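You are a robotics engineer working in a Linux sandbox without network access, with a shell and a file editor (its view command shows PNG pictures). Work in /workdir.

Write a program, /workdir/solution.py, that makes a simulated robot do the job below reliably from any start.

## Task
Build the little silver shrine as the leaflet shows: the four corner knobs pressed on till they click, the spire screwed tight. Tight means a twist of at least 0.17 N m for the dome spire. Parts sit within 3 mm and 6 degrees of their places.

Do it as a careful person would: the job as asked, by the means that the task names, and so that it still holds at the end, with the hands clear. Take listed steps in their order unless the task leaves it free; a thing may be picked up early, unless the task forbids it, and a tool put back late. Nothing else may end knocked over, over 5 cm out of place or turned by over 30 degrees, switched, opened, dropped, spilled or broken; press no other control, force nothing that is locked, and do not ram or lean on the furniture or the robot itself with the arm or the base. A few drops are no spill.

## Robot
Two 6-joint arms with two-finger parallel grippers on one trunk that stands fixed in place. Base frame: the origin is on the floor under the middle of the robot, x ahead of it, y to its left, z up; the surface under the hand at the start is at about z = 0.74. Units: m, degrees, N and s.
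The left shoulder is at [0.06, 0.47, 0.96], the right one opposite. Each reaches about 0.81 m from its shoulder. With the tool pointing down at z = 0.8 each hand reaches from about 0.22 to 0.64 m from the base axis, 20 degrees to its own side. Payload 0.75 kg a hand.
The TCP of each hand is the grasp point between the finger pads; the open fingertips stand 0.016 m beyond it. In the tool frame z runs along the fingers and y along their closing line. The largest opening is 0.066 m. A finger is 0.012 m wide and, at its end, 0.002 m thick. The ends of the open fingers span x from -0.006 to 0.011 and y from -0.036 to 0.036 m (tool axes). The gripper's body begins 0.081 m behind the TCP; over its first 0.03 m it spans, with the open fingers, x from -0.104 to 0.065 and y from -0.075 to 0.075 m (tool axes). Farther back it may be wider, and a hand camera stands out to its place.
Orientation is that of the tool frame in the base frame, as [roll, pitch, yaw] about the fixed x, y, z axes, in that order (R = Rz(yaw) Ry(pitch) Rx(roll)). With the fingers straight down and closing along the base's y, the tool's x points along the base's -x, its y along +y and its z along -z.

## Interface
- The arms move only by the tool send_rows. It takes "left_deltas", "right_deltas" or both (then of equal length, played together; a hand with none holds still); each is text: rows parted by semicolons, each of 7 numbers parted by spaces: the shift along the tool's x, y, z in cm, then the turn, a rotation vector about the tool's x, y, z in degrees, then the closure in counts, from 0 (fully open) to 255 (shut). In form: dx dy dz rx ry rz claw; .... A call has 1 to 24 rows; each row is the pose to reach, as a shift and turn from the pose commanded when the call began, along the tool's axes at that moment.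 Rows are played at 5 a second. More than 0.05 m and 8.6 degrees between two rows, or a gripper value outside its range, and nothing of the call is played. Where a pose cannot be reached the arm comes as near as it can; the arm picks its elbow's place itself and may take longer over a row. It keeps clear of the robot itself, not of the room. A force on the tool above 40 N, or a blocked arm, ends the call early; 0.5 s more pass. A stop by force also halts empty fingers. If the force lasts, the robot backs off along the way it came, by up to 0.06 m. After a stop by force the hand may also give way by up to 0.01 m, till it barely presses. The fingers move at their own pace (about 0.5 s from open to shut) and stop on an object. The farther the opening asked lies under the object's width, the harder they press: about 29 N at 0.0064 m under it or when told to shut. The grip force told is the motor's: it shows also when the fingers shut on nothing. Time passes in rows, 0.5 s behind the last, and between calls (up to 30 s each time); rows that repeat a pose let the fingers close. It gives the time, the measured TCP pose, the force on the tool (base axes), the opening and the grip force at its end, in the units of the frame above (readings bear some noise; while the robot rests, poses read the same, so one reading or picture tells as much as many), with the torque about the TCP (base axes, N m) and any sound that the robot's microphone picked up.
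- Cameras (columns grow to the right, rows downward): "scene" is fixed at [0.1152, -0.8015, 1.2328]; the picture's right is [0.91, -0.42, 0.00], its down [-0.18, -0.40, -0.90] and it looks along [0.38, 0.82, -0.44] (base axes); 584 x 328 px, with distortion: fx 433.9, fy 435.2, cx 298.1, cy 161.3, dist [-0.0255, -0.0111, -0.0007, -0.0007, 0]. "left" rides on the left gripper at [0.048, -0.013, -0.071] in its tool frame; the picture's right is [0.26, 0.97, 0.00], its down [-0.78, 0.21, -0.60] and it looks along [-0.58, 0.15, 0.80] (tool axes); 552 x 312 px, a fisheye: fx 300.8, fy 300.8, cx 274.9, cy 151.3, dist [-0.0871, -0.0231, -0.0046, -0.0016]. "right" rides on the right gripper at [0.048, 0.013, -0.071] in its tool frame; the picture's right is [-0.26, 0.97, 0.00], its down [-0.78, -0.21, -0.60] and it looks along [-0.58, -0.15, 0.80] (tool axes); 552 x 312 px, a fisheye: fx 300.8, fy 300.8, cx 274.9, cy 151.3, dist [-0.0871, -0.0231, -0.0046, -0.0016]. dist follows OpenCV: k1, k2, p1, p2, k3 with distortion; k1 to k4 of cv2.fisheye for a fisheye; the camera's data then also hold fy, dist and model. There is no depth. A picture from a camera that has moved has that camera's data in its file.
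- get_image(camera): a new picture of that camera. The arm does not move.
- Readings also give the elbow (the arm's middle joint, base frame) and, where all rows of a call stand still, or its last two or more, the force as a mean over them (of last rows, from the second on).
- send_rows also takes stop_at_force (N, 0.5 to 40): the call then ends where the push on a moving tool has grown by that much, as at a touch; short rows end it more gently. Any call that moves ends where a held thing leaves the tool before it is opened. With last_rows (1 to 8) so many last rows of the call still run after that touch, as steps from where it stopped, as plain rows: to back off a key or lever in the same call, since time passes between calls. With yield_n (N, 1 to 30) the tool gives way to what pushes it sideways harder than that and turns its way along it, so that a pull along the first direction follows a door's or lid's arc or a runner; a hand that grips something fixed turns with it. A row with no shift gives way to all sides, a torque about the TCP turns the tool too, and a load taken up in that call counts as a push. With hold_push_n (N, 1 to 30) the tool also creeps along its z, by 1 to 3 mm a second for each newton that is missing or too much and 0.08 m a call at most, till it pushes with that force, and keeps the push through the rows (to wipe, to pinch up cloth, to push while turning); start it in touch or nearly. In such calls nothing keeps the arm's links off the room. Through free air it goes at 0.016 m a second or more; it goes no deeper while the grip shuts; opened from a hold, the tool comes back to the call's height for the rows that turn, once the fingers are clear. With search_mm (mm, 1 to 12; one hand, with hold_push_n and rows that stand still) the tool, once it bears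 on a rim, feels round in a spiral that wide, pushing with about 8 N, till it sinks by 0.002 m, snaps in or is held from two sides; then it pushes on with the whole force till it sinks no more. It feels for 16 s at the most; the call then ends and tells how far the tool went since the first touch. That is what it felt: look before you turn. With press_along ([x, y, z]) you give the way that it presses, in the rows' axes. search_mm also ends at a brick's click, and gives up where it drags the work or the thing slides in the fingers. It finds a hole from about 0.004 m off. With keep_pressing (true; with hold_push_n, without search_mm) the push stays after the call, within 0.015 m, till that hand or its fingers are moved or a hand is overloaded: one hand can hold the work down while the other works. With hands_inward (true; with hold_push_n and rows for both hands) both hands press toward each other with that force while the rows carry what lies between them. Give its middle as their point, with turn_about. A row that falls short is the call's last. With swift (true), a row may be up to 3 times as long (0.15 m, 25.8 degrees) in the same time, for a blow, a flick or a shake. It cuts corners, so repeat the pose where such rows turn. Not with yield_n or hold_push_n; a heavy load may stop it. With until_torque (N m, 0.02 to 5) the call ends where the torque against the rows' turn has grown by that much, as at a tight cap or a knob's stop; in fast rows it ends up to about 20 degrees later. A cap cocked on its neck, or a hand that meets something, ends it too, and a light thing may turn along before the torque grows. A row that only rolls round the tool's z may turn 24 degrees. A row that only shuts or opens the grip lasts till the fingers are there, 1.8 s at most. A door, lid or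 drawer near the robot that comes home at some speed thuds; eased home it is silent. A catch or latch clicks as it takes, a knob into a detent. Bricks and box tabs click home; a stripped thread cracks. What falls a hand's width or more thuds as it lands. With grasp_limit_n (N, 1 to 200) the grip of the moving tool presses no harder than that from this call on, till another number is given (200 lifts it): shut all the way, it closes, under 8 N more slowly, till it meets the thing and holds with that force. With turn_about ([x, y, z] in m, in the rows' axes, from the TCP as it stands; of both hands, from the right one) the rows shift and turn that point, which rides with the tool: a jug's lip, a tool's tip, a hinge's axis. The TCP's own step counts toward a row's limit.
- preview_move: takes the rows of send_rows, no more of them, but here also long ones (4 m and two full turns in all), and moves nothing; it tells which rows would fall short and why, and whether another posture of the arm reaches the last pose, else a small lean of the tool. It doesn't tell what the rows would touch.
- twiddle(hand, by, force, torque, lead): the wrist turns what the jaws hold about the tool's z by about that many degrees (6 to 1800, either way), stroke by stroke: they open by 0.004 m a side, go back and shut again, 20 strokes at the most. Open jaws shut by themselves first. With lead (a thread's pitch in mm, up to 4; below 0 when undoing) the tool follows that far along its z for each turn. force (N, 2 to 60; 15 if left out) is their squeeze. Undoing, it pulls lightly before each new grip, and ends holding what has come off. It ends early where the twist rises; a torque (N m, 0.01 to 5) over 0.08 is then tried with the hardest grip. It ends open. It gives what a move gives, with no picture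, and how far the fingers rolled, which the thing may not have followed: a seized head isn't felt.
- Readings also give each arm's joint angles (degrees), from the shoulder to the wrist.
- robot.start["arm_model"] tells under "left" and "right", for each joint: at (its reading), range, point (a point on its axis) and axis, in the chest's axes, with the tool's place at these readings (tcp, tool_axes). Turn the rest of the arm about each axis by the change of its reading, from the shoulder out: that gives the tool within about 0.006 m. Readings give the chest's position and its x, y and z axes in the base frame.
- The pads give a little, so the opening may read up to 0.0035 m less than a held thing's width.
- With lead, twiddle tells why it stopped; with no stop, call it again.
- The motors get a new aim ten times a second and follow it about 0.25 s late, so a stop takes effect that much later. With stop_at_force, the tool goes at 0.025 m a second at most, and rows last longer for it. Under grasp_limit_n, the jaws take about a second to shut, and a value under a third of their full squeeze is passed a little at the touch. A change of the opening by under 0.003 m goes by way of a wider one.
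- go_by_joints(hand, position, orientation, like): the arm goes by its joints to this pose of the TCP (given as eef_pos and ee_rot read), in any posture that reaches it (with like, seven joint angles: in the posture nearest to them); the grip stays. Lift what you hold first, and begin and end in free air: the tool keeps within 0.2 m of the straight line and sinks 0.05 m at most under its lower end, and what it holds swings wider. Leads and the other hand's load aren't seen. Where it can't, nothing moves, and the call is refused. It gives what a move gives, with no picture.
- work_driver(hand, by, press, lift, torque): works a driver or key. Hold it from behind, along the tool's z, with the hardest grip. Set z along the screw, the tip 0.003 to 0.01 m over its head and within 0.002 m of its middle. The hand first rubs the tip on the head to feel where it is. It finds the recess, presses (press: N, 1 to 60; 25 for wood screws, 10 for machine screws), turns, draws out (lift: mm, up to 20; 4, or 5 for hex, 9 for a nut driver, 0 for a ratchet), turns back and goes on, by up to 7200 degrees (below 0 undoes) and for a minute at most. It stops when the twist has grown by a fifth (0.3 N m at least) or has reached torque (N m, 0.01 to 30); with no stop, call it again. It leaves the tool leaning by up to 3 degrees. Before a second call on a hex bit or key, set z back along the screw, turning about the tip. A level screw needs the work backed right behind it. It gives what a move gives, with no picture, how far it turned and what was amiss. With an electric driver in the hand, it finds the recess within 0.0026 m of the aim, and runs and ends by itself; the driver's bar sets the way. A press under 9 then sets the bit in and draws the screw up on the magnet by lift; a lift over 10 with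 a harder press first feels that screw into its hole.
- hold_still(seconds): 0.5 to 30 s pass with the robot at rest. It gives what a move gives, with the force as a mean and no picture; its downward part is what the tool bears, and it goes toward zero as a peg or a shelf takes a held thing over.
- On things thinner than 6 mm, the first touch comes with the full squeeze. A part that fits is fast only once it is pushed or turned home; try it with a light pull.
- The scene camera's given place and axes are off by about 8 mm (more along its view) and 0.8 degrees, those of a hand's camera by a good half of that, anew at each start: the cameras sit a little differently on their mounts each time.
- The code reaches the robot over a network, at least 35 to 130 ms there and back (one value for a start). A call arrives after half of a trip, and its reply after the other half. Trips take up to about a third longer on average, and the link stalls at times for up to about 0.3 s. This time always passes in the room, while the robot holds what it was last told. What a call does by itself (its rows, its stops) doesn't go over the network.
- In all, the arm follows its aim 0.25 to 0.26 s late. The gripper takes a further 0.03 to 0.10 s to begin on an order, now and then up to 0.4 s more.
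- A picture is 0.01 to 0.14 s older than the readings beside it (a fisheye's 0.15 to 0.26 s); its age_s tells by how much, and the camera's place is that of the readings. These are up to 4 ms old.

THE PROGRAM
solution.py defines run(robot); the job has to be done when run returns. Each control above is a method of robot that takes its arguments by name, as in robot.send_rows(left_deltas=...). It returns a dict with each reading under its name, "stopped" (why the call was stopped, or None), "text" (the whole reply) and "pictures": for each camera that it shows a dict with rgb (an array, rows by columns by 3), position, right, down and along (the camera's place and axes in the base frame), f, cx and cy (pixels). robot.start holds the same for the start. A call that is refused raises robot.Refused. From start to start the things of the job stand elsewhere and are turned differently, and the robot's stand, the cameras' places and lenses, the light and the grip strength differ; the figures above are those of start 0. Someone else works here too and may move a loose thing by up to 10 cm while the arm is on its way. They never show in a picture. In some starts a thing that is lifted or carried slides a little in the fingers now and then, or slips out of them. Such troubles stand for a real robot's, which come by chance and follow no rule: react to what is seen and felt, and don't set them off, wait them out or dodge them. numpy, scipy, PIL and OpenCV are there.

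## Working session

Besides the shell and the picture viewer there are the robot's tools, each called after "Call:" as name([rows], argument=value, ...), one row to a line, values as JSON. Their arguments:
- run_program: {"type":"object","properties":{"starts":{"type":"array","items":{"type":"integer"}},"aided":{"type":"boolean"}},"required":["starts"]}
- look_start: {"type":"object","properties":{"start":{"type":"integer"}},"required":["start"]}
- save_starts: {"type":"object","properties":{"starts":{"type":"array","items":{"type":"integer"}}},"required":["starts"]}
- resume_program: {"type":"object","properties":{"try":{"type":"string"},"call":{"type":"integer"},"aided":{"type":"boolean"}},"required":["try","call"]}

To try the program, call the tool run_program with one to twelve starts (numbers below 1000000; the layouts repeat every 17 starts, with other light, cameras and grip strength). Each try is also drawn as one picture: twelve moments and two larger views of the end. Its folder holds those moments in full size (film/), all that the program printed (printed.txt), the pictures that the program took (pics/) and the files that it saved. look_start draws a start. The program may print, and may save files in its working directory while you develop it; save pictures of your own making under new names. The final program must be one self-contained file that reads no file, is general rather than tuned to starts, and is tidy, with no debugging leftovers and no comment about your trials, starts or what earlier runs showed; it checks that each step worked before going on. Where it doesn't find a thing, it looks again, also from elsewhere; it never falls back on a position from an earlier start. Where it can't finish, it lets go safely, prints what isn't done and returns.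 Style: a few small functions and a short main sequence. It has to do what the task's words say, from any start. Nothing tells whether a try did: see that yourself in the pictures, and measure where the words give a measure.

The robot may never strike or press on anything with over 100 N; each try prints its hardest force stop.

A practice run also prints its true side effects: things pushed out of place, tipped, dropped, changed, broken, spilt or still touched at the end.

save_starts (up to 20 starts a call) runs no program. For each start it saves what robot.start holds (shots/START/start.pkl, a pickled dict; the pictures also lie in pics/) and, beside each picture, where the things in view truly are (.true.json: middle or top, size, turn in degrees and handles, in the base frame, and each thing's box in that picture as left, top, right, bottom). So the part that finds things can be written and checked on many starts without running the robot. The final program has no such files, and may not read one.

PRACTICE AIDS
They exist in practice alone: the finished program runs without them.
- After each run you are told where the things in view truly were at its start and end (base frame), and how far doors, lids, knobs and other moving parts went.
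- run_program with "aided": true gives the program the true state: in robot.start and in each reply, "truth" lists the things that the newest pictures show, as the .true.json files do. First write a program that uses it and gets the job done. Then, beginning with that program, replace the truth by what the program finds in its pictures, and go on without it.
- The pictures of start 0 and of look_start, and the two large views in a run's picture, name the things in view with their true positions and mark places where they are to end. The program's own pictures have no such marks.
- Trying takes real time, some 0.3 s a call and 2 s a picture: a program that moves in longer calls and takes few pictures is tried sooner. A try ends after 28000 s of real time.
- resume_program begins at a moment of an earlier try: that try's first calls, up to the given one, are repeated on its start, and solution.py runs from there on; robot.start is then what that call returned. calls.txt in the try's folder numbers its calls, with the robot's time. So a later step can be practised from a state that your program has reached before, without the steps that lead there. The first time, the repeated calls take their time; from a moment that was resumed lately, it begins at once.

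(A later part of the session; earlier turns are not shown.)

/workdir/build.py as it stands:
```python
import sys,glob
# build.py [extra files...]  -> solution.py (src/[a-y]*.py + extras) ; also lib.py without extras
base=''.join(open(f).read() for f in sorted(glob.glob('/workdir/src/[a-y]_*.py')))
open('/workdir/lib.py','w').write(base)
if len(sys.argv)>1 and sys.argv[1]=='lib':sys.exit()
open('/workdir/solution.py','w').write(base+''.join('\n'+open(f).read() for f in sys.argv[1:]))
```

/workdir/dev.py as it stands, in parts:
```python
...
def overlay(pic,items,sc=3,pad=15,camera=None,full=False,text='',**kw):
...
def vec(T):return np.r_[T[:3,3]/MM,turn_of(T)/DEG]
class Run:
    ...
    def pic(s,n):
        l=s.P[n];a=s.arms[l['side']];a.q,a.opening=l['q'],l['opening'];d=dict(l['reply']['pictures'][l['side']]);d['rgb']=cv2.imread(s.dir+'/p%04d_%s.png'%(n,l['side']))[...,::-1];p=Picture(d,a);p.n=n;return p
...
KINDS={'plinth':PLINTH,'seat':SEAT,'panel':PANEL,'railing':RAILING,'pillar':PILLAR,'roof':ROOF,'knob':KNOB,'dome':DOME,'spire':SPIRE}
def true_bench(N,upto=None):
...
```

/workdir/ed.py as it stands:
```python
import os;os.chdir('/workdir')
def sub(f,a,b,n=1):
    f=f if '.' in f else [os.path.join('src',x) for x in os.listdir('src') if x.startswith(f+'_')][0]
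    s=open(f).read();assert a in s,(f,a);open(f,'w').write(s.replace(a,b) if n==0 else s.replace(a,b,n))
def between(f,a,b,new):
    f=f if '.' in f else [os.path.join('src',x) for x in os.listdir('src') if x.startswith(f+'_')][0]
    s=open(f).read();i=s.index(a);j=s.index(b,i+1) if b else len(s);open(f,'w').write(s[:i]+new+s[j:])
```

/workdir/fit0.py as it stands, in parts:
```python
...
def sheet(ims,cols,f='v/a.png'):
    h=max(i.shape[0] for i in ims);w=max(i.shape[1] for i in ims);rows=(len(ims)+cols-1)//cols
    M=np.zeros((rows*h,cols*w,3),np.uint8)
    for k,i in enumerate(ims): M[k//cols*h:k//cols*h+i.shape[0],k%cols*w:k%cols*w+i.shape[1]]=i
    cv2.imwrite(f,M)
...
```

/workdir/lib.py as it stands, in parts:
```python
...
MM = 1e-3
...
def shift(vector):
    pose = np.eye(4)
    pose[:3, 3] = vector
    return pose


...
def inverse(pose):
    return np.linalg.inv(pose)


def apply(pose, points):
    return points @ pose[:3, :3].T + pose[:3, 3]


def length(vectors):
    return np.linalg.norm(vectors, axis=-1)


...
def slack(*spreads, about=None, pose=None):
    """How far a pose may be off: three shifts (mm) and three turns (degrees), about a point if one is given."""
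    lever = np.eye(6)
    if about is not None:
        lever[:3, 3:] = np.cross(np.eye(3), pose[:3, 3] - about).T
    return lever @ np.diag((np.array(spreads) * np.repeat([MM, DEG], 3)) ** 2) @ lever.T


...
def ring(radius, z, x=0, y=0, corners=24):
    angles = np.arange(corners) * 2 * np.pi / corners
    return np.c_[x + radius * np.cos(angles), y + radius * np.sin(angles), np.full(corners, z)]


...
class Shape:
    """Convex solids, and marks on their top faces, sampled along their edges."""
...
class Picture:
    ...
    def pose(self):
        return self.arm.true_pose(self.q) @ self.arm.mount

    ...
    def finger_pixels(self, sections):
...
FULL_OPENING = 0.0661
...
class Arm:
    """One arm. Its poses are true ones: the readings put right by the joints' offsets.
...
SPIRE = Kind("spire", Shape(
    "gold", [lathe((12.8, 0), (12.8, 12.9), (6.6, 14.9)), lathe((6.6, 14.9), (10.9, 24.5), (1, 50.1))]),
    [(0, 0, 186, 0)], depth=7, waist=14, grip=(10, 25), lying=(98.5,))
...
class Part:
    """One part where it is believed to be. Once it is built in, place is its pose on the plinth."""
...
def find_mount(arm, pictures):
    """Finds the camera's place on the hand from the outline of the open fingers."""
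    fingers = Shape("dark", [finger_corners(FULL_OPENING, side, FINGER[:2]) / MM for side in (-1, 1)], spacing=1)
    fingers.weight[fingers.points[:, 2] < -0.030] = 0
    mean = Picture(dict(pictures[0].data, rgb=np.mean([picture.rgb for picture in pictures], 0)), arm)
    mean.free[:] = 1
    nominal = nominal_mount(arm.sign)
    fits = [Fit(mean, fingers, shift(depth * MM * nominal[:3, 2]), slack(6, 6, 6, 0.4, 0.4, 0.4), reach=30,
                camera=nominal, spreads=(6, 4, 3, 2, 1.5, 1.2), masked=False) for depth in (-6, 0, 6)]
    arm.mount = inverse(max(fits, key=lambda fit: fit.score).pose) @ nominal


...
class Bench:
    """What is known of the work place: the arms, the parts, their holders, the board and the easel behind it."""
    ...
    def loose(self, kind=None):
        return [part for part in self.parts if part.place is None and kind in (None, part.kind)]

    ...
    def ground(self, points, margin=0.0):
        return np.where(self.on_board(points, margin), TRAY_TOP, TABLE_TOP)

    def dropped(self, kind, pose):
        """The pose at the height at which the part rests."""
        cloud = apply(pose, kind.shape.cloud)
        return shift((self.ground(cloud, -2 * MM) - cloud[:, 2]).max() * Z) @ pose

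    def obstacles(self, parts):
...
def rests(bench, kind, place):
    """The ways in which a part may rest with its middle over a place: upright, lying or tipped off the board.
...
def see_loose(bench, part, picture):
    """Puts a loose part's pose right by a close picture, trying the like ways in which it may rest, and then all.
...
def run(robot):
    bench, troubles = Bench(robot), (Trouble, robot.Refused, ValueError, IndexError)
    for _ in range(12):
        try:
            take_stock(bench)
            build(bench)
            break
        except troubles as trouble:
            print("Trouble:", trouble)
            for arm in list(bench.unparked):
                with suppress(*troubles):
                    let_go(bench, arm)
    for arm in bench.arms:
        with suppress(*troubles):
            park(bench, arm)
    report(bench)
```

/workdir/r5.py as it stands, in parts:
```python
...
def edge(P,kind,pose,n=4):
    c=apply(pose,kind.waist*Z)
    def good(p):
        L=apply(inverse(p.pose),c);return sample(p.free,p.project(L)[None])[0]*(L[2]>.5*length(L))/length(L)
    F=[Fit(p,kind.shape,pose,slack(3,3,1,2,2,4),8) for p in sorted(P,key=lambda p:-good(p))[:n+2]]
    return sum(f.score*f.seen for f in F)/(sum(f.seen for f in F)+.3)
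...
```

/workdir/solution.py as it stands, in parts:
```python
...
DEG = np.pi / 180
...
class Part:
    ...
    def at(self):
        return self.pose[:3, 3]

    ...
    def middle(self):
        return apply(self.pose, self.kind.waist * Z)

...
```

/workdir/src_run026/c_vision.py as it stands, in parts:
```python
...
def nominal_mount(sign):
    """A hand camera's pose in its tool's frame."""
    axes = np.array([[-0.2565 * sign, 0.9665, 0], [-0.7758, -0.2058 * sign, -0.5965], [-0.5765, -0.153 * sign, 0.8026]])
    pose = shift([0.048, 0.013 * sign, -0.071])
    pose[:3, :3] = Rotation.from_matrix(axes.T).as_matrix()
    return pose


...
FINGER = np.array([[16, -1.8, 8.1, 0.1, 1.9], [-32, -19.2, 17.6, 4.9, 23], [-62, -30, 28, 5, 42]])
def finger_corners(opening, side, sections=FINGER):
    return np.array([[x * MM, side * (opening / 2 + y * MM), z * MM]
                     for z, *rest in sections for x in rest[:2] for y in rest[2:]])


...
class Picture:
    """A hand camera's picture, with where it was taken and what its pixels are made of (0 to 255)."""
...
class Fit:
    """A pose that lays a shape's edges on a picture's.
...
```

View /workdir/v/a.png

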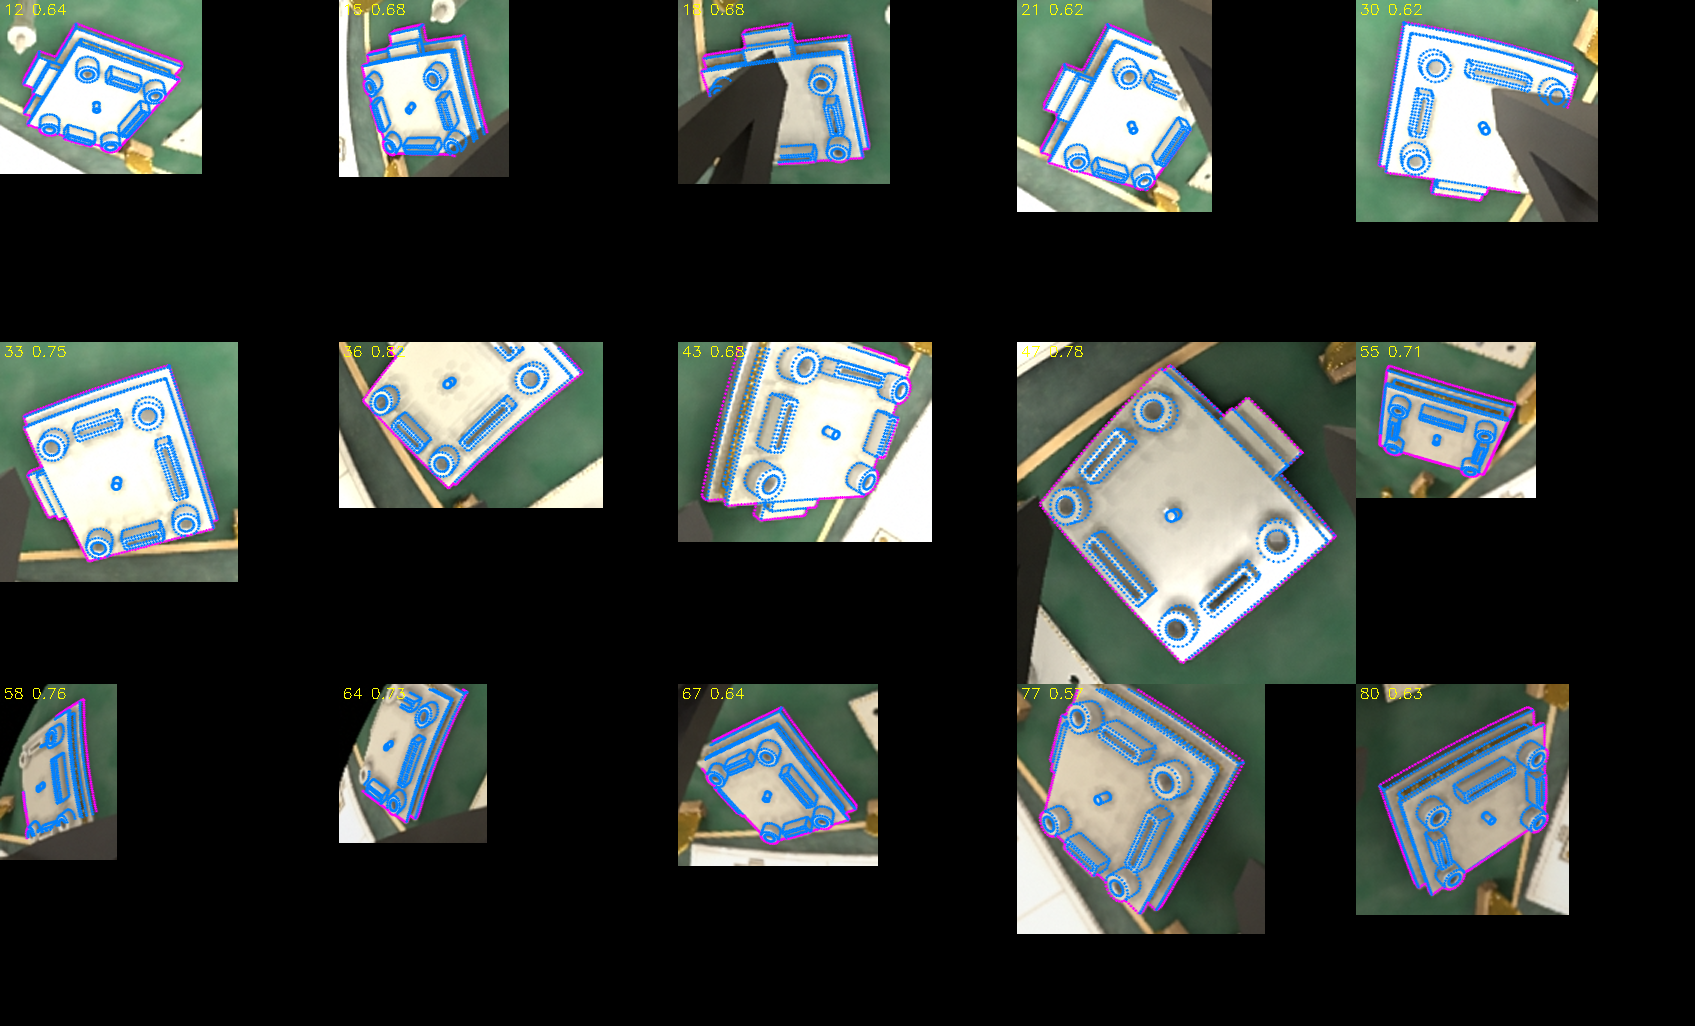

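```bash
cd /workdir && export OMP_NUM_THREADS=1 && sed -n '/^class Fit/,$p' src/c_vision.py; cat > z2.py <<'E'
import sys;from dev import *
R=Run(sys.argv[1]);arm=R.arms['right'];arm.mount=nominal_mount(1)
pics=[R.pic(n) for n in list(R.P)[:12]]
fingers = Shape("dark", [finger_corners(FULL_OPENING, side, FINGER[:2]) / MM for side in (-1, 1)], spacing=1)
fingers.weight[fingers.points[:, 2] < -0.030] = 0
mean = Picture(dict(pics[0].data, rgb=np.mean([p.rgb for p in pics], 0)), arm);mean.free[:] = 1
nominal = nominal_mount(arm.sign);ims=[];t=time.time()
for d in (-8,0,8):
  for a in np.vstack([0*Z,ring(7,0,corners=6)]):
    f=Fit(mean, fingers, shift(nominal[:3,:3]@(a+d*Z)*MM), slack(6, 6, 6, 0.4, 0.4, 0.4), reach=30,camera=nominal, spreads=(6, 4, 3, 2, 1.5, 1.2), masked=False)
    print(d,a,'%.2f'%f.score,vec(f.pose));ims.append((f.score,f))
print(time.time()-t)
best=max(ims,key=lambda e:e[0])[1]
sheet([overlay(mean,[(fingers,f.pose)],sc=1.5,camera=nominal,full=True,masked=False) for f in (ims[7][1],best)],2)
E
python3 z2.py 027_start100; grep -h find_mount runs/02[0-5]_start*/dev.txt | awk '{s=$4; if(s>m)m=s; if(NR%3==0){printf "%s ", m; m=0}}'
```

```text
class Fit:
    """A pose that lays a shape's edges on a picture's.

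    covariance tells how far the pose may be from the guess; reach is how many pixels aside the shape
    is sought first. score is the share of edges found, seen the share in view.
    """

    def __init__(self, picture, shape, guess, covariance, reach=0, camera=None, spreads=(4, 3, 2, 1.3, 1.1), **options):
        camera = picture.pose if camera is None else camera
        prior = np.linalg.inv(covariance)
        self.pose, self.score, self.seen, self.information = guess, 0, 0, prior
        for count, spread in enumerate(((reach,) if reach else ()) + tuple(spreads)):
            trace = Trace(picture, camera, shape, self.pose, **options)
            if len(trace.points) < 6:
                self.score = self.seen = 0
                return
            if reach and count == 0:
                offset, clearness, spread = trace.normals @ trace.best_shift(reach)[0], 1, 3
            else:
                offset, clearness = trace.matches(spread)
            jacobian, pull = trace.jacobian(self.pose[:3, 3]), prior @ step_to(self.pose, guess)
            step = np.zeros(6)
            for again in range(4):
                miss = offset - jacobian @ step
                outlier = (miss / (0.6 * spread)) ** 2 * (again > 0)
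                weighted = jacobian.T * (trace.weight * clearness / (1 + outlier) ** 2 / spread ** 2)
                self.information = weighted @ jacobian + prior
                step = np.linalg.solve(self.information, weighted @ offset + pull)
            self.pose = nudge(self.pose, step)
        self.score = trace.weight @ (clearness * (abs(miss) < 0.9)) / trace.weight.sum()
        self.seen = trace.weight.sum() / trace.whole

-8 [0. 0. 0.] 0.48 [ 2.71  0.64 -4.62 -0.06  0.15 -0.01]
-8 [7. 0. 0.] 0.48 [ 2.71  0.65 -4.63 -0.06  0.15  0.  ]
-8 [3.5  6.06 0.  ] 0.48 [ 2.69  0.65 -4.71 -0.05  0.14 -0.  ]
-8 [-3.5   6.06  0.  ] 0.48 [ 2.7   0.64 -4.69 -0.06  0.15 -0.01]
-8 [-7.  0.  0.] 0.48 [ 2.82  0.62 -3.96 -0.05  0.15 -0.  ]
-8 [-3.5  -6.06  0.  ] 0.58 [ 6.33  3.86 -5.43  0.01  0.4   0.97]
-8 [ 3.5  -6.06  0.  ] 0.58 [ 6.33  3.86 -5.44  0.02  0.39  0.98]
0 [0. 0. 0.] 0.48 [ 2.73  0.63 -4.51 -0.06  0.14 -0.02]
0 [7. 0. 0.] 0.48 [ 2.7   0.65 -4.62 -0.05  0.14  0.01]
0 [3.5  6.06 0.  ] 0.48 [ 2.58  0.69 -5.28 -0.05  0.14  0.05]
0 [-3.5   6.06  0.  ] 0.29 [ 0.98 -0.76 -3.46  0.04  0.04 -0.05]
0 [-7.  0.  0.] 0.69 [ 4.    0.48  2.49 -0.07  0.21  0.06]
0 [-3.5  -6.06  0.  ] 0.69 [ 4.    0.48  2.49 -0.07  0.21  0.06]
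0 [ 3.5  -6.06  0.  ] 0.69 [ 4.    0.48  2.49 -0.07  0.21  0.07]
8 [0. 0. 0.] 0.27 [-3.08 -5.67 10.42 -0.03  0.05  0.05]
8 [7. 0. 0.] 0.27 [-2.81 -5.23  8.82 -0.02  0.05  0.05]
8 [3.5  6.06 0.  ] 0.29 [-4.45 -7.25 14.29 -0.02  0.02 -0.01]
8 [-3.5   6.06  0.  ] 0.27 [-3.12 -5.58  9.52 -0.01  0.05  0.03]
8 [-7.  0.  0.] 0.28 [-3.45 -6.29 12.84 -0.03  0.08  0.07]
8 [-3.5  -6.06  0.  ] 0.31 [-0.77 -4.27 11.81  0.01  0.01  0.04]
8 [ 3.5  -6.06  0.  ] 0.28 [-2.76 -5.93 13.8  -0.04  0.08  0.09]
0.3247702121734619
1.00 1.00 1.00 1.00 1.00 1.00 0.98 0.98 1.00 1.00 1.00 1.00 1.00 0.99 1.00 1.00 1.00 1.00 1.00 1.00 1.00 0.99 0.82 0.99 1.00 1.00 0.99 0.94 1.00 0.73 1.00 1.00 1.00 1.00 1.00 1.00 1.00 1.00 1.00 1.00 1.00 0.99 1.00 1.00 1.00 0.97 1.00 1.00 1.00 1.00 1.00 1.00 0.99 1.00 1.00 0.99 1.00 1.00 0.98 1.00 1.00 0.93 1.00 1.00 1.00 1.00 1.00 1.00 1.00 1.00 1.00 1.00 1.00 0.99 0.99 1.00 1.00 1.00 1.00 1.00 1.00 0.93 1.00 1.00 1.00 1.00 1.00 1.00 0.99 1.00 1.00 1.00 1.00 1.00 1.00 1.00 1.00 1.00 1.00 1.00 1.00 1.00 1.00 1.00 1.00 1.00 1.00 1.00 1.00 1.00 1.00 1.00 
```

View /workdir/v/a.png

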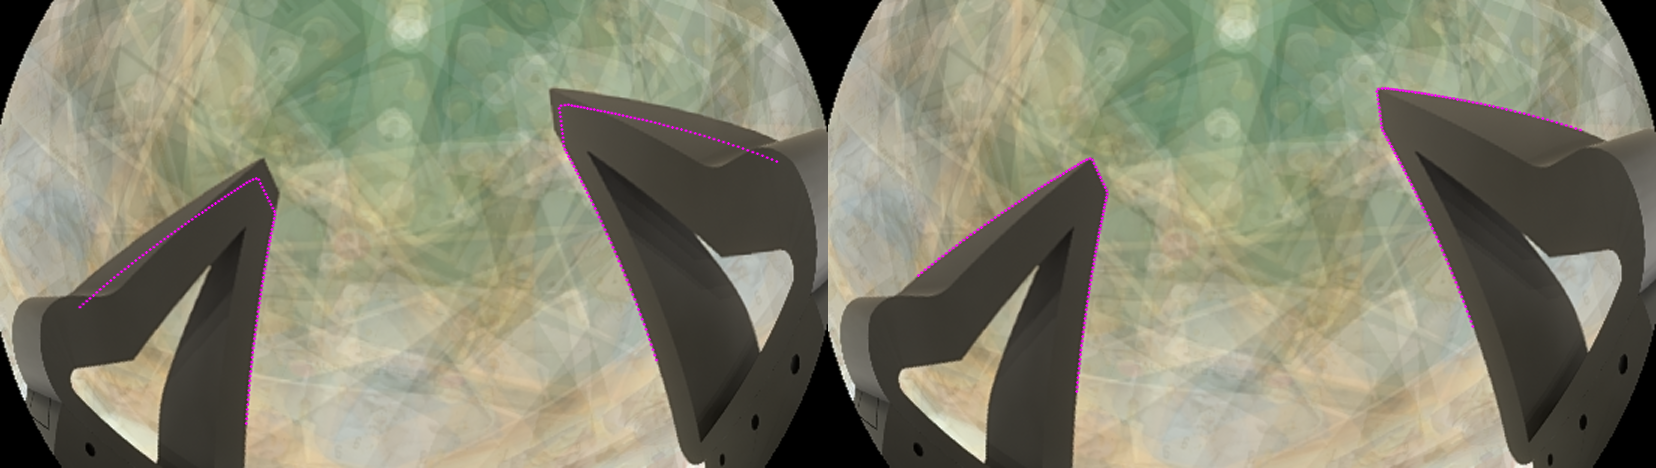

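```bash
cd /workdir && sed -n '1,/^class Fit/p' src/c_vision.py; grep -n "dark" src/*.py | cut -c1-140; grep -l "find_mount None 0.\(82\|73\)" runs/02*/dev.txt
```

```text
# ------------------------------------------------------------------ vision

def nominal_mount(sign):
    """A hand camera's pose in its tool's frame."""
    axes = np.array([[-0.2565 * sign, 0.9665, 0], [-0.7758, -0.2058 * sign, -0.5965], [-0.5765, -0.153 * sign, 0.8026]])
    pose = shift([0.048, 0.013 * sign, -0.071])
    pose[:3, :3] = Rotation.from_matrix(axes.T).as_matrix()
    return pose


# Sections of a finger in the tool's frame (mm): z, lowest x, highest x, and y from the pad's plane, inner and outer.
FINGER = np.array([[16, -1.8, 8.1, 0.1, 1.9], [-32, -19.2, 17.6, 4.9, 23], [-62, -30, 28, 5, 42]])


def finger_corners(opening, side, sections=FINGER):
    return np.array([[x * MM, side * (opening / 2 + y * MM), z * MM]
                     for z, *rest in sections for x in rest[:2] for y in rest[2:]])


def ramp(values, start, end):
    return np.clip((values - start) / (end - start), 0, 1).astype(np.float32)


def sample(image, pixels):
    flat = pixels.reshape(len(pixels), -1, 2).astype(np.float32)
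    values = cv2.remap(image, flat, None, cv2.INTER_LINEAR, borderMode=cv2.BORDER_REPLICATE)
    return values.reshape(pixels.shape[:-1] + image.shape[2:]).astype(np.float32)


class Picture:
    """A hand camera's picture, with where it was taken and what its pixels are made of (0 to 255)."""

    def __init__(self, data, arm):
        self.data, self.arm, self.q, self.opening = data, arm, arm.q, arm.opening
        self.focal = np.array([data["f"], data["fy"]])
        self.centre = np.array([data["cx"], data["cy"]])
        self.distortion = np.r_[data["dist"][::-1], 1]
        self.rgb = np.ascontiguousarray(data["rgb"], np.uint8)
        self.size = np.array(self.rgb.shape[1::-1])
        self.free = self.beside_fingers()
        self.made_of = {name: (255 * share).round().astype(np.uint8) for name, share in self.materials().items()}

    @property
    def pose(self):
        return self.arm.true_pose(self.q) @ self.arm.mount

    def project(self, points):
        """The pixels of points given in the camera's frame."""
        radius = length(points[..., :2]) + 1e-12
        angle = np.minimum(np.arctan2(radius, points[..., 2]), 1.25)
        scale = angle * np.polyval(self.distortion, angle ** 2) / radius
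        return points[..., :2] * scale[..., None] * self.focal + self.centre

    def finger_pixels(self, sections):
        covered = np.zeros(self.rgb.shape[:2], np.uint8)
        for side in (-1, 1):
            for pair in zip(sections, sections[1:]):
                corners = apply(inverse(self.arm.mount), finger_corners(self.opening, side, pair))
                hull = cv2.convexHull((corners[:, :2] / corners[:, 2:].clip(0.004)).astype(np.float32))[:, 0]
                loop = np.vstack([np.linspace(a, b, 12) for a, b in zip(hull, np.roll(hull, -1, 0))])
                cv2.fillPoly(covered, [self.project(np.c_[loop, np.ones(len(loop))]).round().astype(np.int32)], 1)
        return covered

    def beside_fingers(self):
        """One where the picture shows the room, zero on the fingers and around the lens's circle."""
        free = 1 - cv2.dilate(self.finger_pixels(FINGER), np.ones((7, 7), np.uint8))
        free &= cv2.circle(np.zeros_like(free), self.centre.round().astype(int).tolist(), 268, 1, -1)
        return cv2.copyMakeBorder(free[3:-3, 3:-3], 3, 3, 3, 3, cv2.BORDER_CONSTANT)

    def materials(self):
        """How much each pixel looks like each material, with the grey fingers as white balance."""
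        smooth = cv2.GaussianBlur(self.rgb.astype(np.float32), (0, 0), 0.7)
        logs = np.log(smooth + 6)
        warm, yellow, bright = logs[..., 0] - logs[..., 1], logs[..., 1] - logs[..., 2], smooth.max(2)
        fingers = (self.finger_pixels(FINGER[:2]) > 0) & (bright < 80) & (warm > -0.1)
        if fingers.sum() > 500:
            warm, yellow = warm - np.median(warm[fingers]), yellow - np.median(yellow[fingers])
        gold = ramp(yellow, 0.36, 0.62) * ramp(warm, -0.16, -0.04)
        tint = warm + 0.5 * yellow
        grey = np.maximum(ramp(tint, -0.19, -0.11) * ramp(tint, 0.24, 0.14), ramp(smooth.min(2), 205, 230))
        return {"gold": np.maximum(gold, ramp(warm, 0.42, 0.6)), "silver": grey * ramp(bright, 35, 60),
                "wood": ramp(tint, 0.05, 0.2) * (1 - gold), "felt": ramp(warm, -0.2, -0.3),
                "dark": ramp(bright, 95, 60)}


class Trace:
    """The edges that a shape at a pose should show in a picture; where it is shaded, its own colour counts less."""

    def __init__(self, picture, camera, shape, pose, screens=(), masked=True, shaded=False):
        self.picture, self.shape, self.view, self.shaded = picture, shape, inverse(camera), shaded
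        index, self.outline = shape.edges_seen(apply(inverse(pose), camera[:3, 3]))
        self.points = apply(pose, shape.points[index])
        self.pixels = self.project(self.points)
        along = self.project(self.points + 0.1 * MM * shape.along[index] @ pose[:3, :3].T) - self.pixels
        outward = self.project(self.points + 0.1 * MM * (shape.first + shape.second)[index] @ pose[:3, :3].T)
        self.normals = unit(along[:, ::-1] * [1, -1])
        self.normals *= np.where(((outward - self.pixels) * self.normals).sum(1) < 0, -1, 1)[:, None]
        self.weight = np.minimum(length(along) * 10 * shape.spacing * shape.weight[index] / 3, 1)
        self.whole = self.weight.sum() + 1e-9
        if len(index):
            inside = ((self.pixels > 3) & (self.pixels < picture.size - 4)).all(1)
            self.weight *= inside * (sample(picture.free, self.pixels) if masked else 1)
        self.weight *= ~hidden(screens, camera[:3, 3], self.points)
        keep = self.weight > 0
        self.points, self.pixels, self.normals, self.outline, self.weight = (
            values[keep] for values in (self.points, self.pixels, self.normals, self.outline, self.weight))

    def project(self, points):
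        return self.picture.project(apply(self.view, points))

    def matches(self, spread):
        """How far out along each normal the picture has the edge (pixels), and how clear it is."""
        steps = np.arange(-np.ceil(2.5 * spread) - 3, np.ceil(2.5 * spread) + 3.1, 0.5)
        line = self.pixels[:, None] + steps[:, None] * self.normals[:, None]
        across = self.normals[:, None, ::-1] * [1, -1]
        colours = sum(sample(self.picture.rgb, line + side * across) for side in (-1, 0, 1)) / 3
        material = sample(self.picture.made_of[self.shape.colour], line) / 255
        slope = length(colours[:, 6:-4] - colours[:, 4:-6])
        inner, outer = material[:, :-10], material[:, 10:]
        stands_out = (inner > outer + 0.2) | (self.shape.colour != "gold")
        own = 0.65 + 0.5 * inner if self.shaded else (0.15 + inner) * stands_out
        fitting = np.where(self.outline[:, None], own * (1.3 - outer) / 1.5, 0.5)
        clearness = (slope ** 2 / (slope ** 2 + 10 ** 2) * fitting)[:, 1:-1]
        peak = (slope[:, 1:-1] >= slope[:, :-2]) & (slope[:, 1:-1] > slope[:, 2:])
        score = peak * clearness * slope[:, 1:-1] ** 0.3 * np.exp(-0.5 * (steps[6:-6] / spread) ** 2)
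        rows, best = np.arange(len(score)), score.argmax(1)
        before, top, after = (slope[rows, best + k] for k in range(3))
        offset = steps[6 + best] + 0.25 * (before - after) / np.minimum(before - 2 * top + after, -1e-6)
        return offset, np.minimum(2 * clearness[rows, best], 1) * (score[rows, best] > 0)

    def best_shift(self, reach):
        """The sideways step (pixels) at which the outline best parts the material from the rest."""
        every = np.flatnonzero(self.outline)[::1 + self.outline.sum() // 120]
        if len(every) < 4:
            return np.zeros(2), 0
        steps = np.linspace(-reach, reach, 2 * min(int(reach / 1.5) + 1, 16) + 1)
        shifts = np.stack(np.meshgrid(steps, steps), -1).reshape(-1, 2)
        gap = max(2, steps[1] - steps[0])
        material = cv2.GaussianBlur(self.picture.made_of[self.shape.colour] / np.float32(255), (0, 0), gap / 2)
        places, outward = self.pixels[every] + shifts[:, None], gap * self.normals[every]
        contrast = sample(material, places - outward) - sample(material, places + outward)
        scores = (contrast * sample(self.picture.free, places)) @ self.weight[every] / self.weight[every].sum()
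        best = np.argmax(scores - 0.05 * (length(shifts) / reach) ** 2)
        return shifts[best], scores[best]

    def jacobian(self, origin):
        """How the edges move along their normals as the shape is nudged."""
        motions = [step[:3] + np.cross(step[3:], self.points - origin) for step in np.eye(6)]
        return np.stack([((self.project(self.points + 1e-5 * motion) - self.pixels) * self.normals).sum(1) / 1e-5
                         for motion in motions], 1)


class Fit:
src/c_vision.py:84:                "dark": ramp(bright, 95, 60)}
src/f_calibration.py:7:    fingers = Shape("dark", [finger_corners(FULL_OPENING, side, FINGER[:2]) / MM for side in (-1, 1)], spacing=1)
src/g_bench.py:5:HAND_BODY = Shape("dark", [block(30, 75, -115, -81), block(52, 26, -150, -100, x=-52), block(15, 28, -100, -62, x=51),
src/g_bench.py:7:HAND_FINGER = Shape("dark", [finger_corners(0, 1, pair) / MM for pair in (FINGER[:2], FINGER[1:])]
runs/021_start36/dev.txt
runs/021_start41/dev.txt
runs/023_start71/dev.txt
```

```bash
cd /workdir && export OMP_NUM_THREADS=1 && cat > z3.py <<'E'
from ed import *
sub('f','''    """Finds the camera's place on the hand from the outline of the open fingers."""''','''    """Finds the camera's place on the hand from the outline of the open fingers, whatever the exposure."""''')
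sub('f','''    mean = Picture(dict(pictures[0].data, rgb=np.mean([picture.rgb for picture in pictures], 0)), arm)
''','''    first, rgb = pictures[0], np.mean([picture.rgb for picture in pictures], 0)
    between = np.mean([np.median(rgb.max(2)[where > 0]) for where in (first.finger_pixels(FINGER[:2]), first.free)])
    mean = Picture(dict(first.data, rgb=np.minimum(rgb * 78 / between, 255)), arm)
''')
sub('f','''    fits = [Fit(mean, fingers, shift(depth * MM * nominal[:3, 2]), slack(6, 6, 6, 0.4, 0.4, 0.4), reach=30,
                camera=nominal, spreads=(6, 4, 3, 2, 1.5, 1.2), masked=False) for depth in (-6, 0, 6)]
''','''    steps = [aside + depth * Z for aside in (0 * Z, *ring(7, 0, corners=6)) for depth in (0, -6, 6, -12, 12)]
    fits = [Fit(mean, fingers, shift(nominal[:3, :3] @ step * MM), slack(6, 6, 6, 0.4, 0.4, 0.4), reach=30,
                camera=nominal, spreads=(6, 4, 3, 2, 1.5, 1.2), masked=False) for step in steps]
''')
sub('g','''        """The pose at the height at which the part rests."""
        cloud = apply(pose, kind.shape.cloud)
        return shift((self.ground(cloud, -2 * MM) - cloud[:, 2]).max() * Z) @ pose
''','''        """The pose at the height at which the part rests; only a tipped one is borne by the board's very edge."""
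        cloud, tipped = apply(pose, kind.shape.cloud), 0.5 < pose[2, 2] < 0.998
        overlap = 2 * MM if tipped else min(kind.high[0] / 2, 7 * MM)
        return shift((self.ground(cloud, -overlap) - cloud[:, 2]).max() * Z) @ pose
''')
sub('l','range(12):','range(18):')
E
cp lib.py lib_old.py; python3 z3.py; python3 build.py lib; cat > z4.py <<'E'
import sys;from dev import *
import lib,lib_old
def go(L,side,pics,d):
    class R: pass
    R.start=pickle.load(open('/workdir/shots/0/start.pkl','rb'));arm=L.Arm(R,side);arm.opening=FULL_OPENING
    P=[L.Picture(dict(json.load(open(f[:-3]+'json')),rgb=cv2.imread(f)[...,::-1]),arm) for f in pics]
    S=[];F=L.Fit
    class G(F):
        def __init__(s,*a,**k):F.__init__(s,*a,**k);S.append(s)
    L.Fit=G;L.find_mount(arm,P);L.Fit=F;sc=np.array([s.score for s in S])
    return sc.max(),(sc>sc.max()-.03).sum(),arm.mount
for d in sorted(glob.glob('runs/02[0-46]_start*'))[int(sys.argv[1])::2]:
    for side,n in (('right',12),('left',8)):
        pics=sorted(glob.glob(d+'/pics/*_%s.png'%side),key=lambda f:int(f.split('/')[-1].split('_')[0]))[1:1+n]
        if len(pics)<n: continue
        a,b=go(lib_old,side,pics,d),go(lib,side,pics,d);e=apply(inverse(a[2]),16*MM*Z)-apply(inverse(b[2]),16*MM*Z)
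        if min(a[0],b[0])<.97 or length(e)>.5*MM or b[1]<10: print(d[5:],side,'%.2f %d -> %.2f %d'%(a[0],a[1],b[0],b[1]),e/MM,flush=True)
        else: print('.',end='',flush=True)
E
(python3 z4.py 0 > o1.txt 2>&1 & python3 z4.py 1 > o2.txt 2>&1; wait); cat o1.txt; echo; cat o2.txt; echo
```

```text
026_start100 right 0.48 2 -> 1.00 26 [ 0.5   5.25 -4.96]
...........
............
```

```bash
cd /workdir && export OMP_NUM_THREADS=1 && sed -i "s#glob.glob(d+'/pics/\*_%s.png'%side),key=lambda f:int(f.split('/')\[-1\].split('_')\[0\]))#glob.glob(d+'/p0*_%s.png'%side))#; s#runs/02\[0-46\]#runs/02[0-4]#" z4.py && (python3 z4.py 0 > o1.txt 2>&1 & python3 z4.py 1 > o2.txt 2>&1; wait); cat o1.txt; echo; cat o2.txt; echo; ls runs/026_start102/pics | grep png | sort -n | tail -n +30 | tr '\n' ' ' | sed 's/\.png//g; s/_right/r/g; s/_left/l/g'; echo; for s in runs/026_start1*; do echo -n "$(wc -l < $s/calls.txt) "; done
```

```text
Traceback (most recent call last):
  File "/workdir/z4.py", line 16, in <module>
    a,b=go(lib_old,side,pics,d),go(lib,side,pics,d);e=apply(inverse(a[2]),16*MM*Z)-apply(inverse(b[2]),16*MM*Z)
        ~~^^^^^^^^^^^^^^^^^^^^^
  File "/workdir/z4.py", line 6, in go
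    P=[L.Picture(dict(json.load(open(f[:-3]+'json')),rgb=cv2.imread(f)[...,::-1]),arm) for f in pics]
                                ~~~~^^^^^^^^^^^^^^^
FileNotFoundError: [Errno 2] No such file or directory: 'runs/020_start17/p0006_right.json'

Traceback (most recent call last):
  File "/workdir/z4.py", line 16, in <module>
    a,b=go(lib_old,side,pics,d),go(lib,side,pics,d);e=apply(inverse(a[2]),16*MM*Z)-apply(inverse(b[2]),16*MM*Z)
        ~~^^^^^^^^^^^^^^^^^^^^^
  File "/workdir/z4.py", line 6, in go
    P=[L.Picture(dict(json.load(open(f[:-3]+'json')),rgb=cv2.imread(f)[...,::-1]),arm) for f in pics]
                                ~~~~^^^^^^^^^^^^^^^
FileNotFoundError: [Errno 2] No such file or directory: 'runs/020_start19/p0006_right.json'

122r 124r 142r 146r 160r 163r 165r 184r 188r 209r 213r 215r 232r 235r 247r 250r 252r 272r 275r 289r 294r 296r 315r 318r 332r 336r 338r 356r 359r 372r 375r 377r 397r 400r 415r 418r 420r 439r 443l 457l 462l 473r 476r 492r 495r 497r 512r 515r 528r 531r 533r 552r 556r 570r 573r 575r 592r 597r 609r 613r 615r 631r 634r 647r 651r 653r 672r 675r 684r 688r 690r 713r 717r 732r 737r 739r 752r 757r 760r 910r 913r 933r 937r 957r 960r 978r 981r 999r 1002r 1053r 1056r 1074r 1077r 1099r 1102r 1121r 1124r 1142r 1145r 1227r 1230r 1249r 1252r 1275r 1278r 1297r 1300r 1318r 1321r 1407r 1410r 1427r 1430r 1452r 1455r 1475r 1478r 1497r 1500r 1581r 1584r 1604r 1607r 1623r 1626r 1648r 1651r 1672r 1675r 1761r 1764r 1781r 1785r 1803r 1806r 1825r 1828r 1848r 1851r 
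2118 1420 1837 920 1330 983 948 1079 900 971 963 1199 
```

View /workdir/runs/026_start102/film.png

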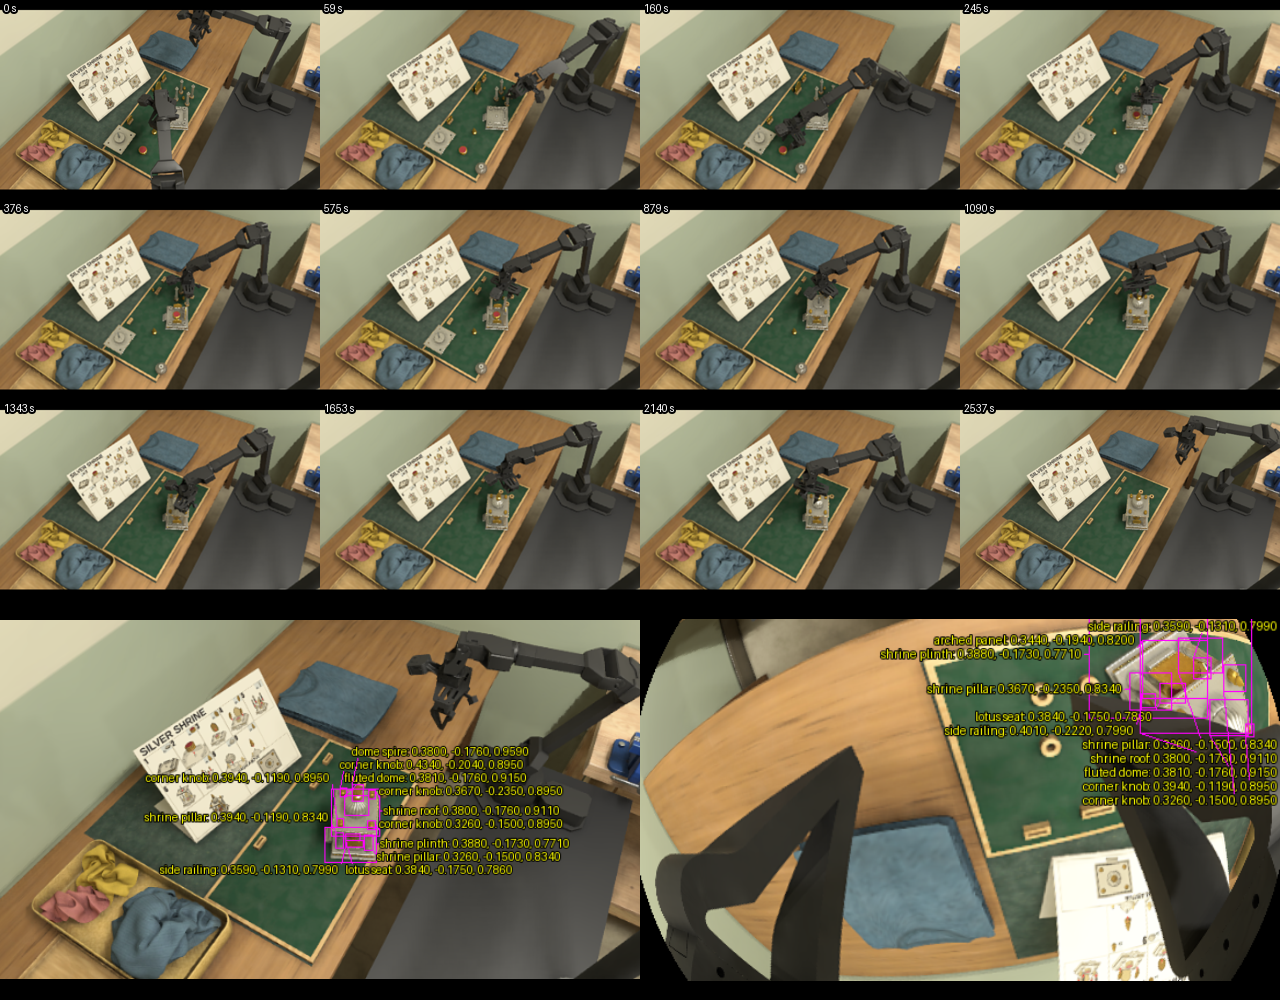

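```bash
cd /workdir && export OMP_NUM_THREADS=1 && cat runs/026_start102/printed.txt; cat > z4.py <<'E'
import sys;from dev import *
import lib,lib_old
def go(L,side,R,ns):
    arm=L.Arm(R,side);arm.opening=FULL_OPENING
    P=[L.Picture(dict(R.P[n]['reply']['pictures'][side],rgb=cv2.imread(R.dir+'/p%04d_%s.png'%(n,side))[...,::-1]),arm) for n in ns]
    S=[];F=L.Fit
    class G(F):
        def __init__(s,*a,**k):F.__init__(s,*a,**k);S.append(s)
    L.Fit=G;L.find_mount(arm,P);L.Fit=F;sc=np.array([s.score for s in S])
    return sc.max(),(sc>sc.max()-.03).sum(),arm.mount
for d in sorted(glob.glob('runs/02[0-4]_start*'))[int(sys.argv[1])::2]:
    R=Run(d[5:])
    for side,k in (('right',12),('left',8)):
        ns=[n for n in R.P if R.P[n]['side']==side][:k]
        a,b=go(lib_old,side,R,ns),go(lib,side,R,ns);e=apply(inverse(a[2]),16*MM*Z)-apply(inverse(b[2]),16*MM*Z)
        if min(a[0],b[0])<.97 or length(e)>.5*MM or b[1]<10: print(d[5:],side,'%.2f %d -> %.2f %d'%(a[0],a[1],b[0],b[1]),e/MM,flush=True)
        else: print('.',end='',flush=True)
E
(python3 z4.py 0 > o1.txt 2>&1 & python3 z4.py 1 > o2.txt 2>&1; wait); cat o1.txt; echo; cat o2.txt; echo
cat > z5.py <<'E'
from dev import *
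R=Run('027_start101');cps=[l for l in R.L if l['call']=='tag' and l['name']=='checkpoint' and l['label']=='spire']
ims=[]
for c,n in zip(cps,(646,651,655,660,729,798)):
    st=c['state'];b=Bench(R);b.board=np.array(st['board']);b.parts=[Part(KINDS[k.split()[-1]],np.array(p),pl) for k,p,pl in st['parts']]
    part=b.loose(SPIRE)[0];print(n,vec(part.pose));part.pose=b.dropped(SPIRE,part.pose);print('  ',vec(part.pose));p=R.pic(n)
    try: see_loose(b,part,p)
    except Trouble as e: print(e)
    f=Fit(p,SPIRE.shape,part.pose,slack(1,1,1,1,1,1),shaded=True)
    print('  ->',vec(part.pose),'%.2f'%f.score,b.dropped(SPIRE,part.pose)[2,3]);ims.append(overlay(p,[(SPIRE.shape,part.pose)],sc=2,pad=30,text=str(n)))
sheet(ims,6)
E
python3 z5.py
```

```text
The shrine is built; the spire bore a twist of 0.22 N m.
...............021_start41 left 0.73 1 -> 1.00 27 [-0.    0.03 -0.  ]
...............023_start64 left 0.93 3 -> 1.00 25 [-0.    0.   -0.01]
.........024_start64 left 0.93 3 -> 1.00 25 [-0.    0.01 -0.02]
........
..........021_start36 right 0.82 2 -> 1.00 31 [ 0.   -0.    0.03]
..021_start40 left 0.94 2 -> 0.99 19 [0.   0.   0.01]
....................................
646 [292. 105. 752.   0.   0.   0.]
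   [292. 105. 740.   0.   0.   0.]
  -> [295.4  108.86 738.63   0.1   -0.04   0.15] 0.96 0.7400224795415853
651 [291.61  96.96 760.89 -58.45  85.11  50.37]
   [291.61  96.96 754.46 -58.45  85.11  50.37]
  -> [290.34 107.31 740.09   0.45  -0.16  -0.34] 0.88 0.7401047291536248
655 [294.77 112.48 751.94  -0.45  -0.12   0.16]
   [294.77 112.48 740.1   -0.45  -0.12   0.16]
  -> [295.45 108.18 739.41   0.09  -0.15   0.29] 0.90 0.7400381455878974
660 [287.77  99.59 761.04 -40.97  92.1   35.29]
   [287.77  99.59 754.47 -40.97  92.1   35.29]
the spire is not where it was
  -> [287.77  99.59 754.47 -40.97  92.1   35.29] 0.21 0.7544658799173469
729 [292. 108. 752.   0.   0.   0.]
   [292. 108. 740.   0.   0.   0.]
  -> [295.39 108.92 738.5   -0.01  -0.01   0.02] 0.97 0.7400039840155063
798 [292.  103.5 752.    0.    0.    0. ]
   [292.  103.5 740.    0.    0.    0. ]
  -> [295.31 107.78 738.98  -0.02  -0.07   0.02] 0.91 0.7400166942593027
```

View /workdir/v/a.png

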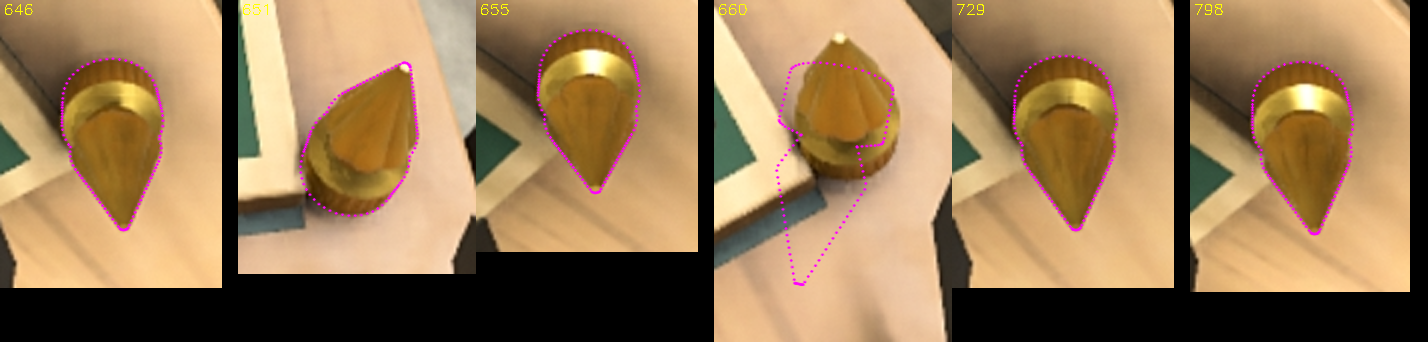

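```bash
cd /workdir && export OMP_NUM_THREADS=1 && python3 - <<'E'
from ed import *
sub('g','min(kind.high[0] / 2, 7 * MM)','min(0.7 * kind.high[0], 9 * MM)')
E
python3 build.py && mkdir -p src_run028 && cp src/* src_run028/ && diff solution.py runs/026_start101/solution.py; awk 'length>120' solution.py | wc -l; python3 -c "import solution"; cat > z6.py <<'E'
from dev import *
import lib_old
for N in range(17):
    b=true_bench(N)
    for p in b.loose():
        if p.kind.holder: continue
        a=b.dropped(p.kind,p.pose)[2,3];o=lib_old.Bench.dropped(b,p.kind,p.pose)[2,3]
        e=np.r_[p.middle[:2]-b.board[1],b.board[0]-p.middle[:2]].max()
        if abs(a-o)>MM or -6*MM<e<p.kind.high[0]+6*MM: print(N,p.kind.name,'tilt %.0f beyond %.0f true %.0f old %.0f new %.0f'%(np.arccos(p.pose[2,2].clip(-1,1))/DEG,e/MM,p.at[2]/MM,o/MM,a/MM))
E
python3 z6.py
```

```text
730c730
<     """Finds the camera's place on the hand from the outline of the open fingers, whatever the exposure."""
---
>     """Finds the camera's place on the hand from the outline of the open fingers."""
733,735c733
<     first, rgb = pictures[0], np.mean([picture.rgb for picture in pictures], 0)
<     between = np.mean([np.median(rgb.max(2)[where > 0]) for where in (first.finger_pixels(FINGER[:2]), first.free)])
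<     mean = Picture(dict(first.data, rgb=np.minimum(rgb * 78 / between, 255)), arm)
---
>     mean = Picture(dict(pictures[0].data, rgb=np.mean([picture.rgb for picture in pictures], 0)), arm)
738,740c736,737
<     steps = [aside + depth * Z for aside in (0 * Z, *ring(7, 0, corners=6)) for depth in (0, -6, 6, -12, 12)]
<     fits = [Fit(mean, fingers, shift(nominal[:3, :3] @ step * MM), slack(6, 6, 6, 0.4, 0.4, 0.4), reach=30,
<                 camera=nominal, spreads=(6, 4, 3, 2, 1.5, 1.2), masked=False) for step in steps]
---
>     fits = [Fit(mean, fingers, shift(depth * MM * nominal[:3, 2]), slack(6, 6, 6, 0.4, 0.4, 0.4), reach=30,
>                 camera=nominal, spreads=(6, 4, 3, 2, 1.5, 1.2), masked=False) for depth in (-6, 0, 6)]
840,843c837,839
<         """The pose at the height at which the part rests; only a tipped one is borne by the board's very edge."""
<         cloud, tipped = apply(pose, kind.shape.cloud), 0.5 < pose[2, 2] < 0.998
<         overlap = 2 * MM if tipped else min(0.7 * kind.high[0], 9 * MM)
<         return shift((self.ground(cloud, -overlap) - cloud[:, 2]).max() * Z) @ pose
---
>         """The pose at the height at which the part rests."""
>         cloud = apply(pose, kind.shape.cloud)
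>         return shift((self.ground(cloud, -2 * MM) - cloud[:, 2]).max() * Z) @ pose
1954c1950
<     for _ in range(18):
---
>     for _ in range(12):
0
2 corner knob tilt 0 beyond 13 true 740 old 740 new 740
2 dome tilt 25 beyond 12 true 750 old 760 new 760
3 dome tilt 29 beyond 10 true 751 old 762 new 762
4 corner knob tilt 0 beyond 10 true 740 old 740 new 740
5 corner knob tilt 0 beyond 13 true 740 old 740 new 740
5 lotus seat tilt 35 beyond 7 true 751 old 763 new 763
5 roof tilt 7 beyond 25 true 750 old 760 new 760
6 corner knob tilt 0 beyond 12 true 740 old 740 new 740
7 roof tilt 6 beyond 29 true 750 old 759 new 759
8 corner knob tilt 0 beyond -5 true 752 old 752 new 752
8 corner knob tilt 0 beyond -2 true 752 old 752 new 752
8 spire tilt 0 beyond -3 true 752 old 752 new 752
10 lotus seat tilt 0 beyond -5 true 752 old 752 new 752
11 spire tilt 0 beyond -5 true 752 old 752 new 752
11 dome tilt 0 beyond 30 true 740 old 740 new 740
12 corner knob tilt 0 beyond 9 true 740 old 740 new 740
13 dome tilt 16 beyond 25 true 747 old 747 new 747
16 corner knob tilt 0 beyond 10 true 740 old 740 new 740
16 spire tilt 0 beyond 14 true 740 old 740 new 740
16 lotus seat tilt 37 beyond 7 true 751 old 764 new 764
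```

```bash
cd /workdir && python3 - <<'E'
from ed import *
sub('g','min(0.7 * kind.high[0], 9 * MM)','min(0.6 * kind.high[0], 9 * MM)')
E
python3 build.py && cp src/* src_run028/ && python3 -c "import solution" && grep -c "development\|pickle" solution.py
```

```text
0
```

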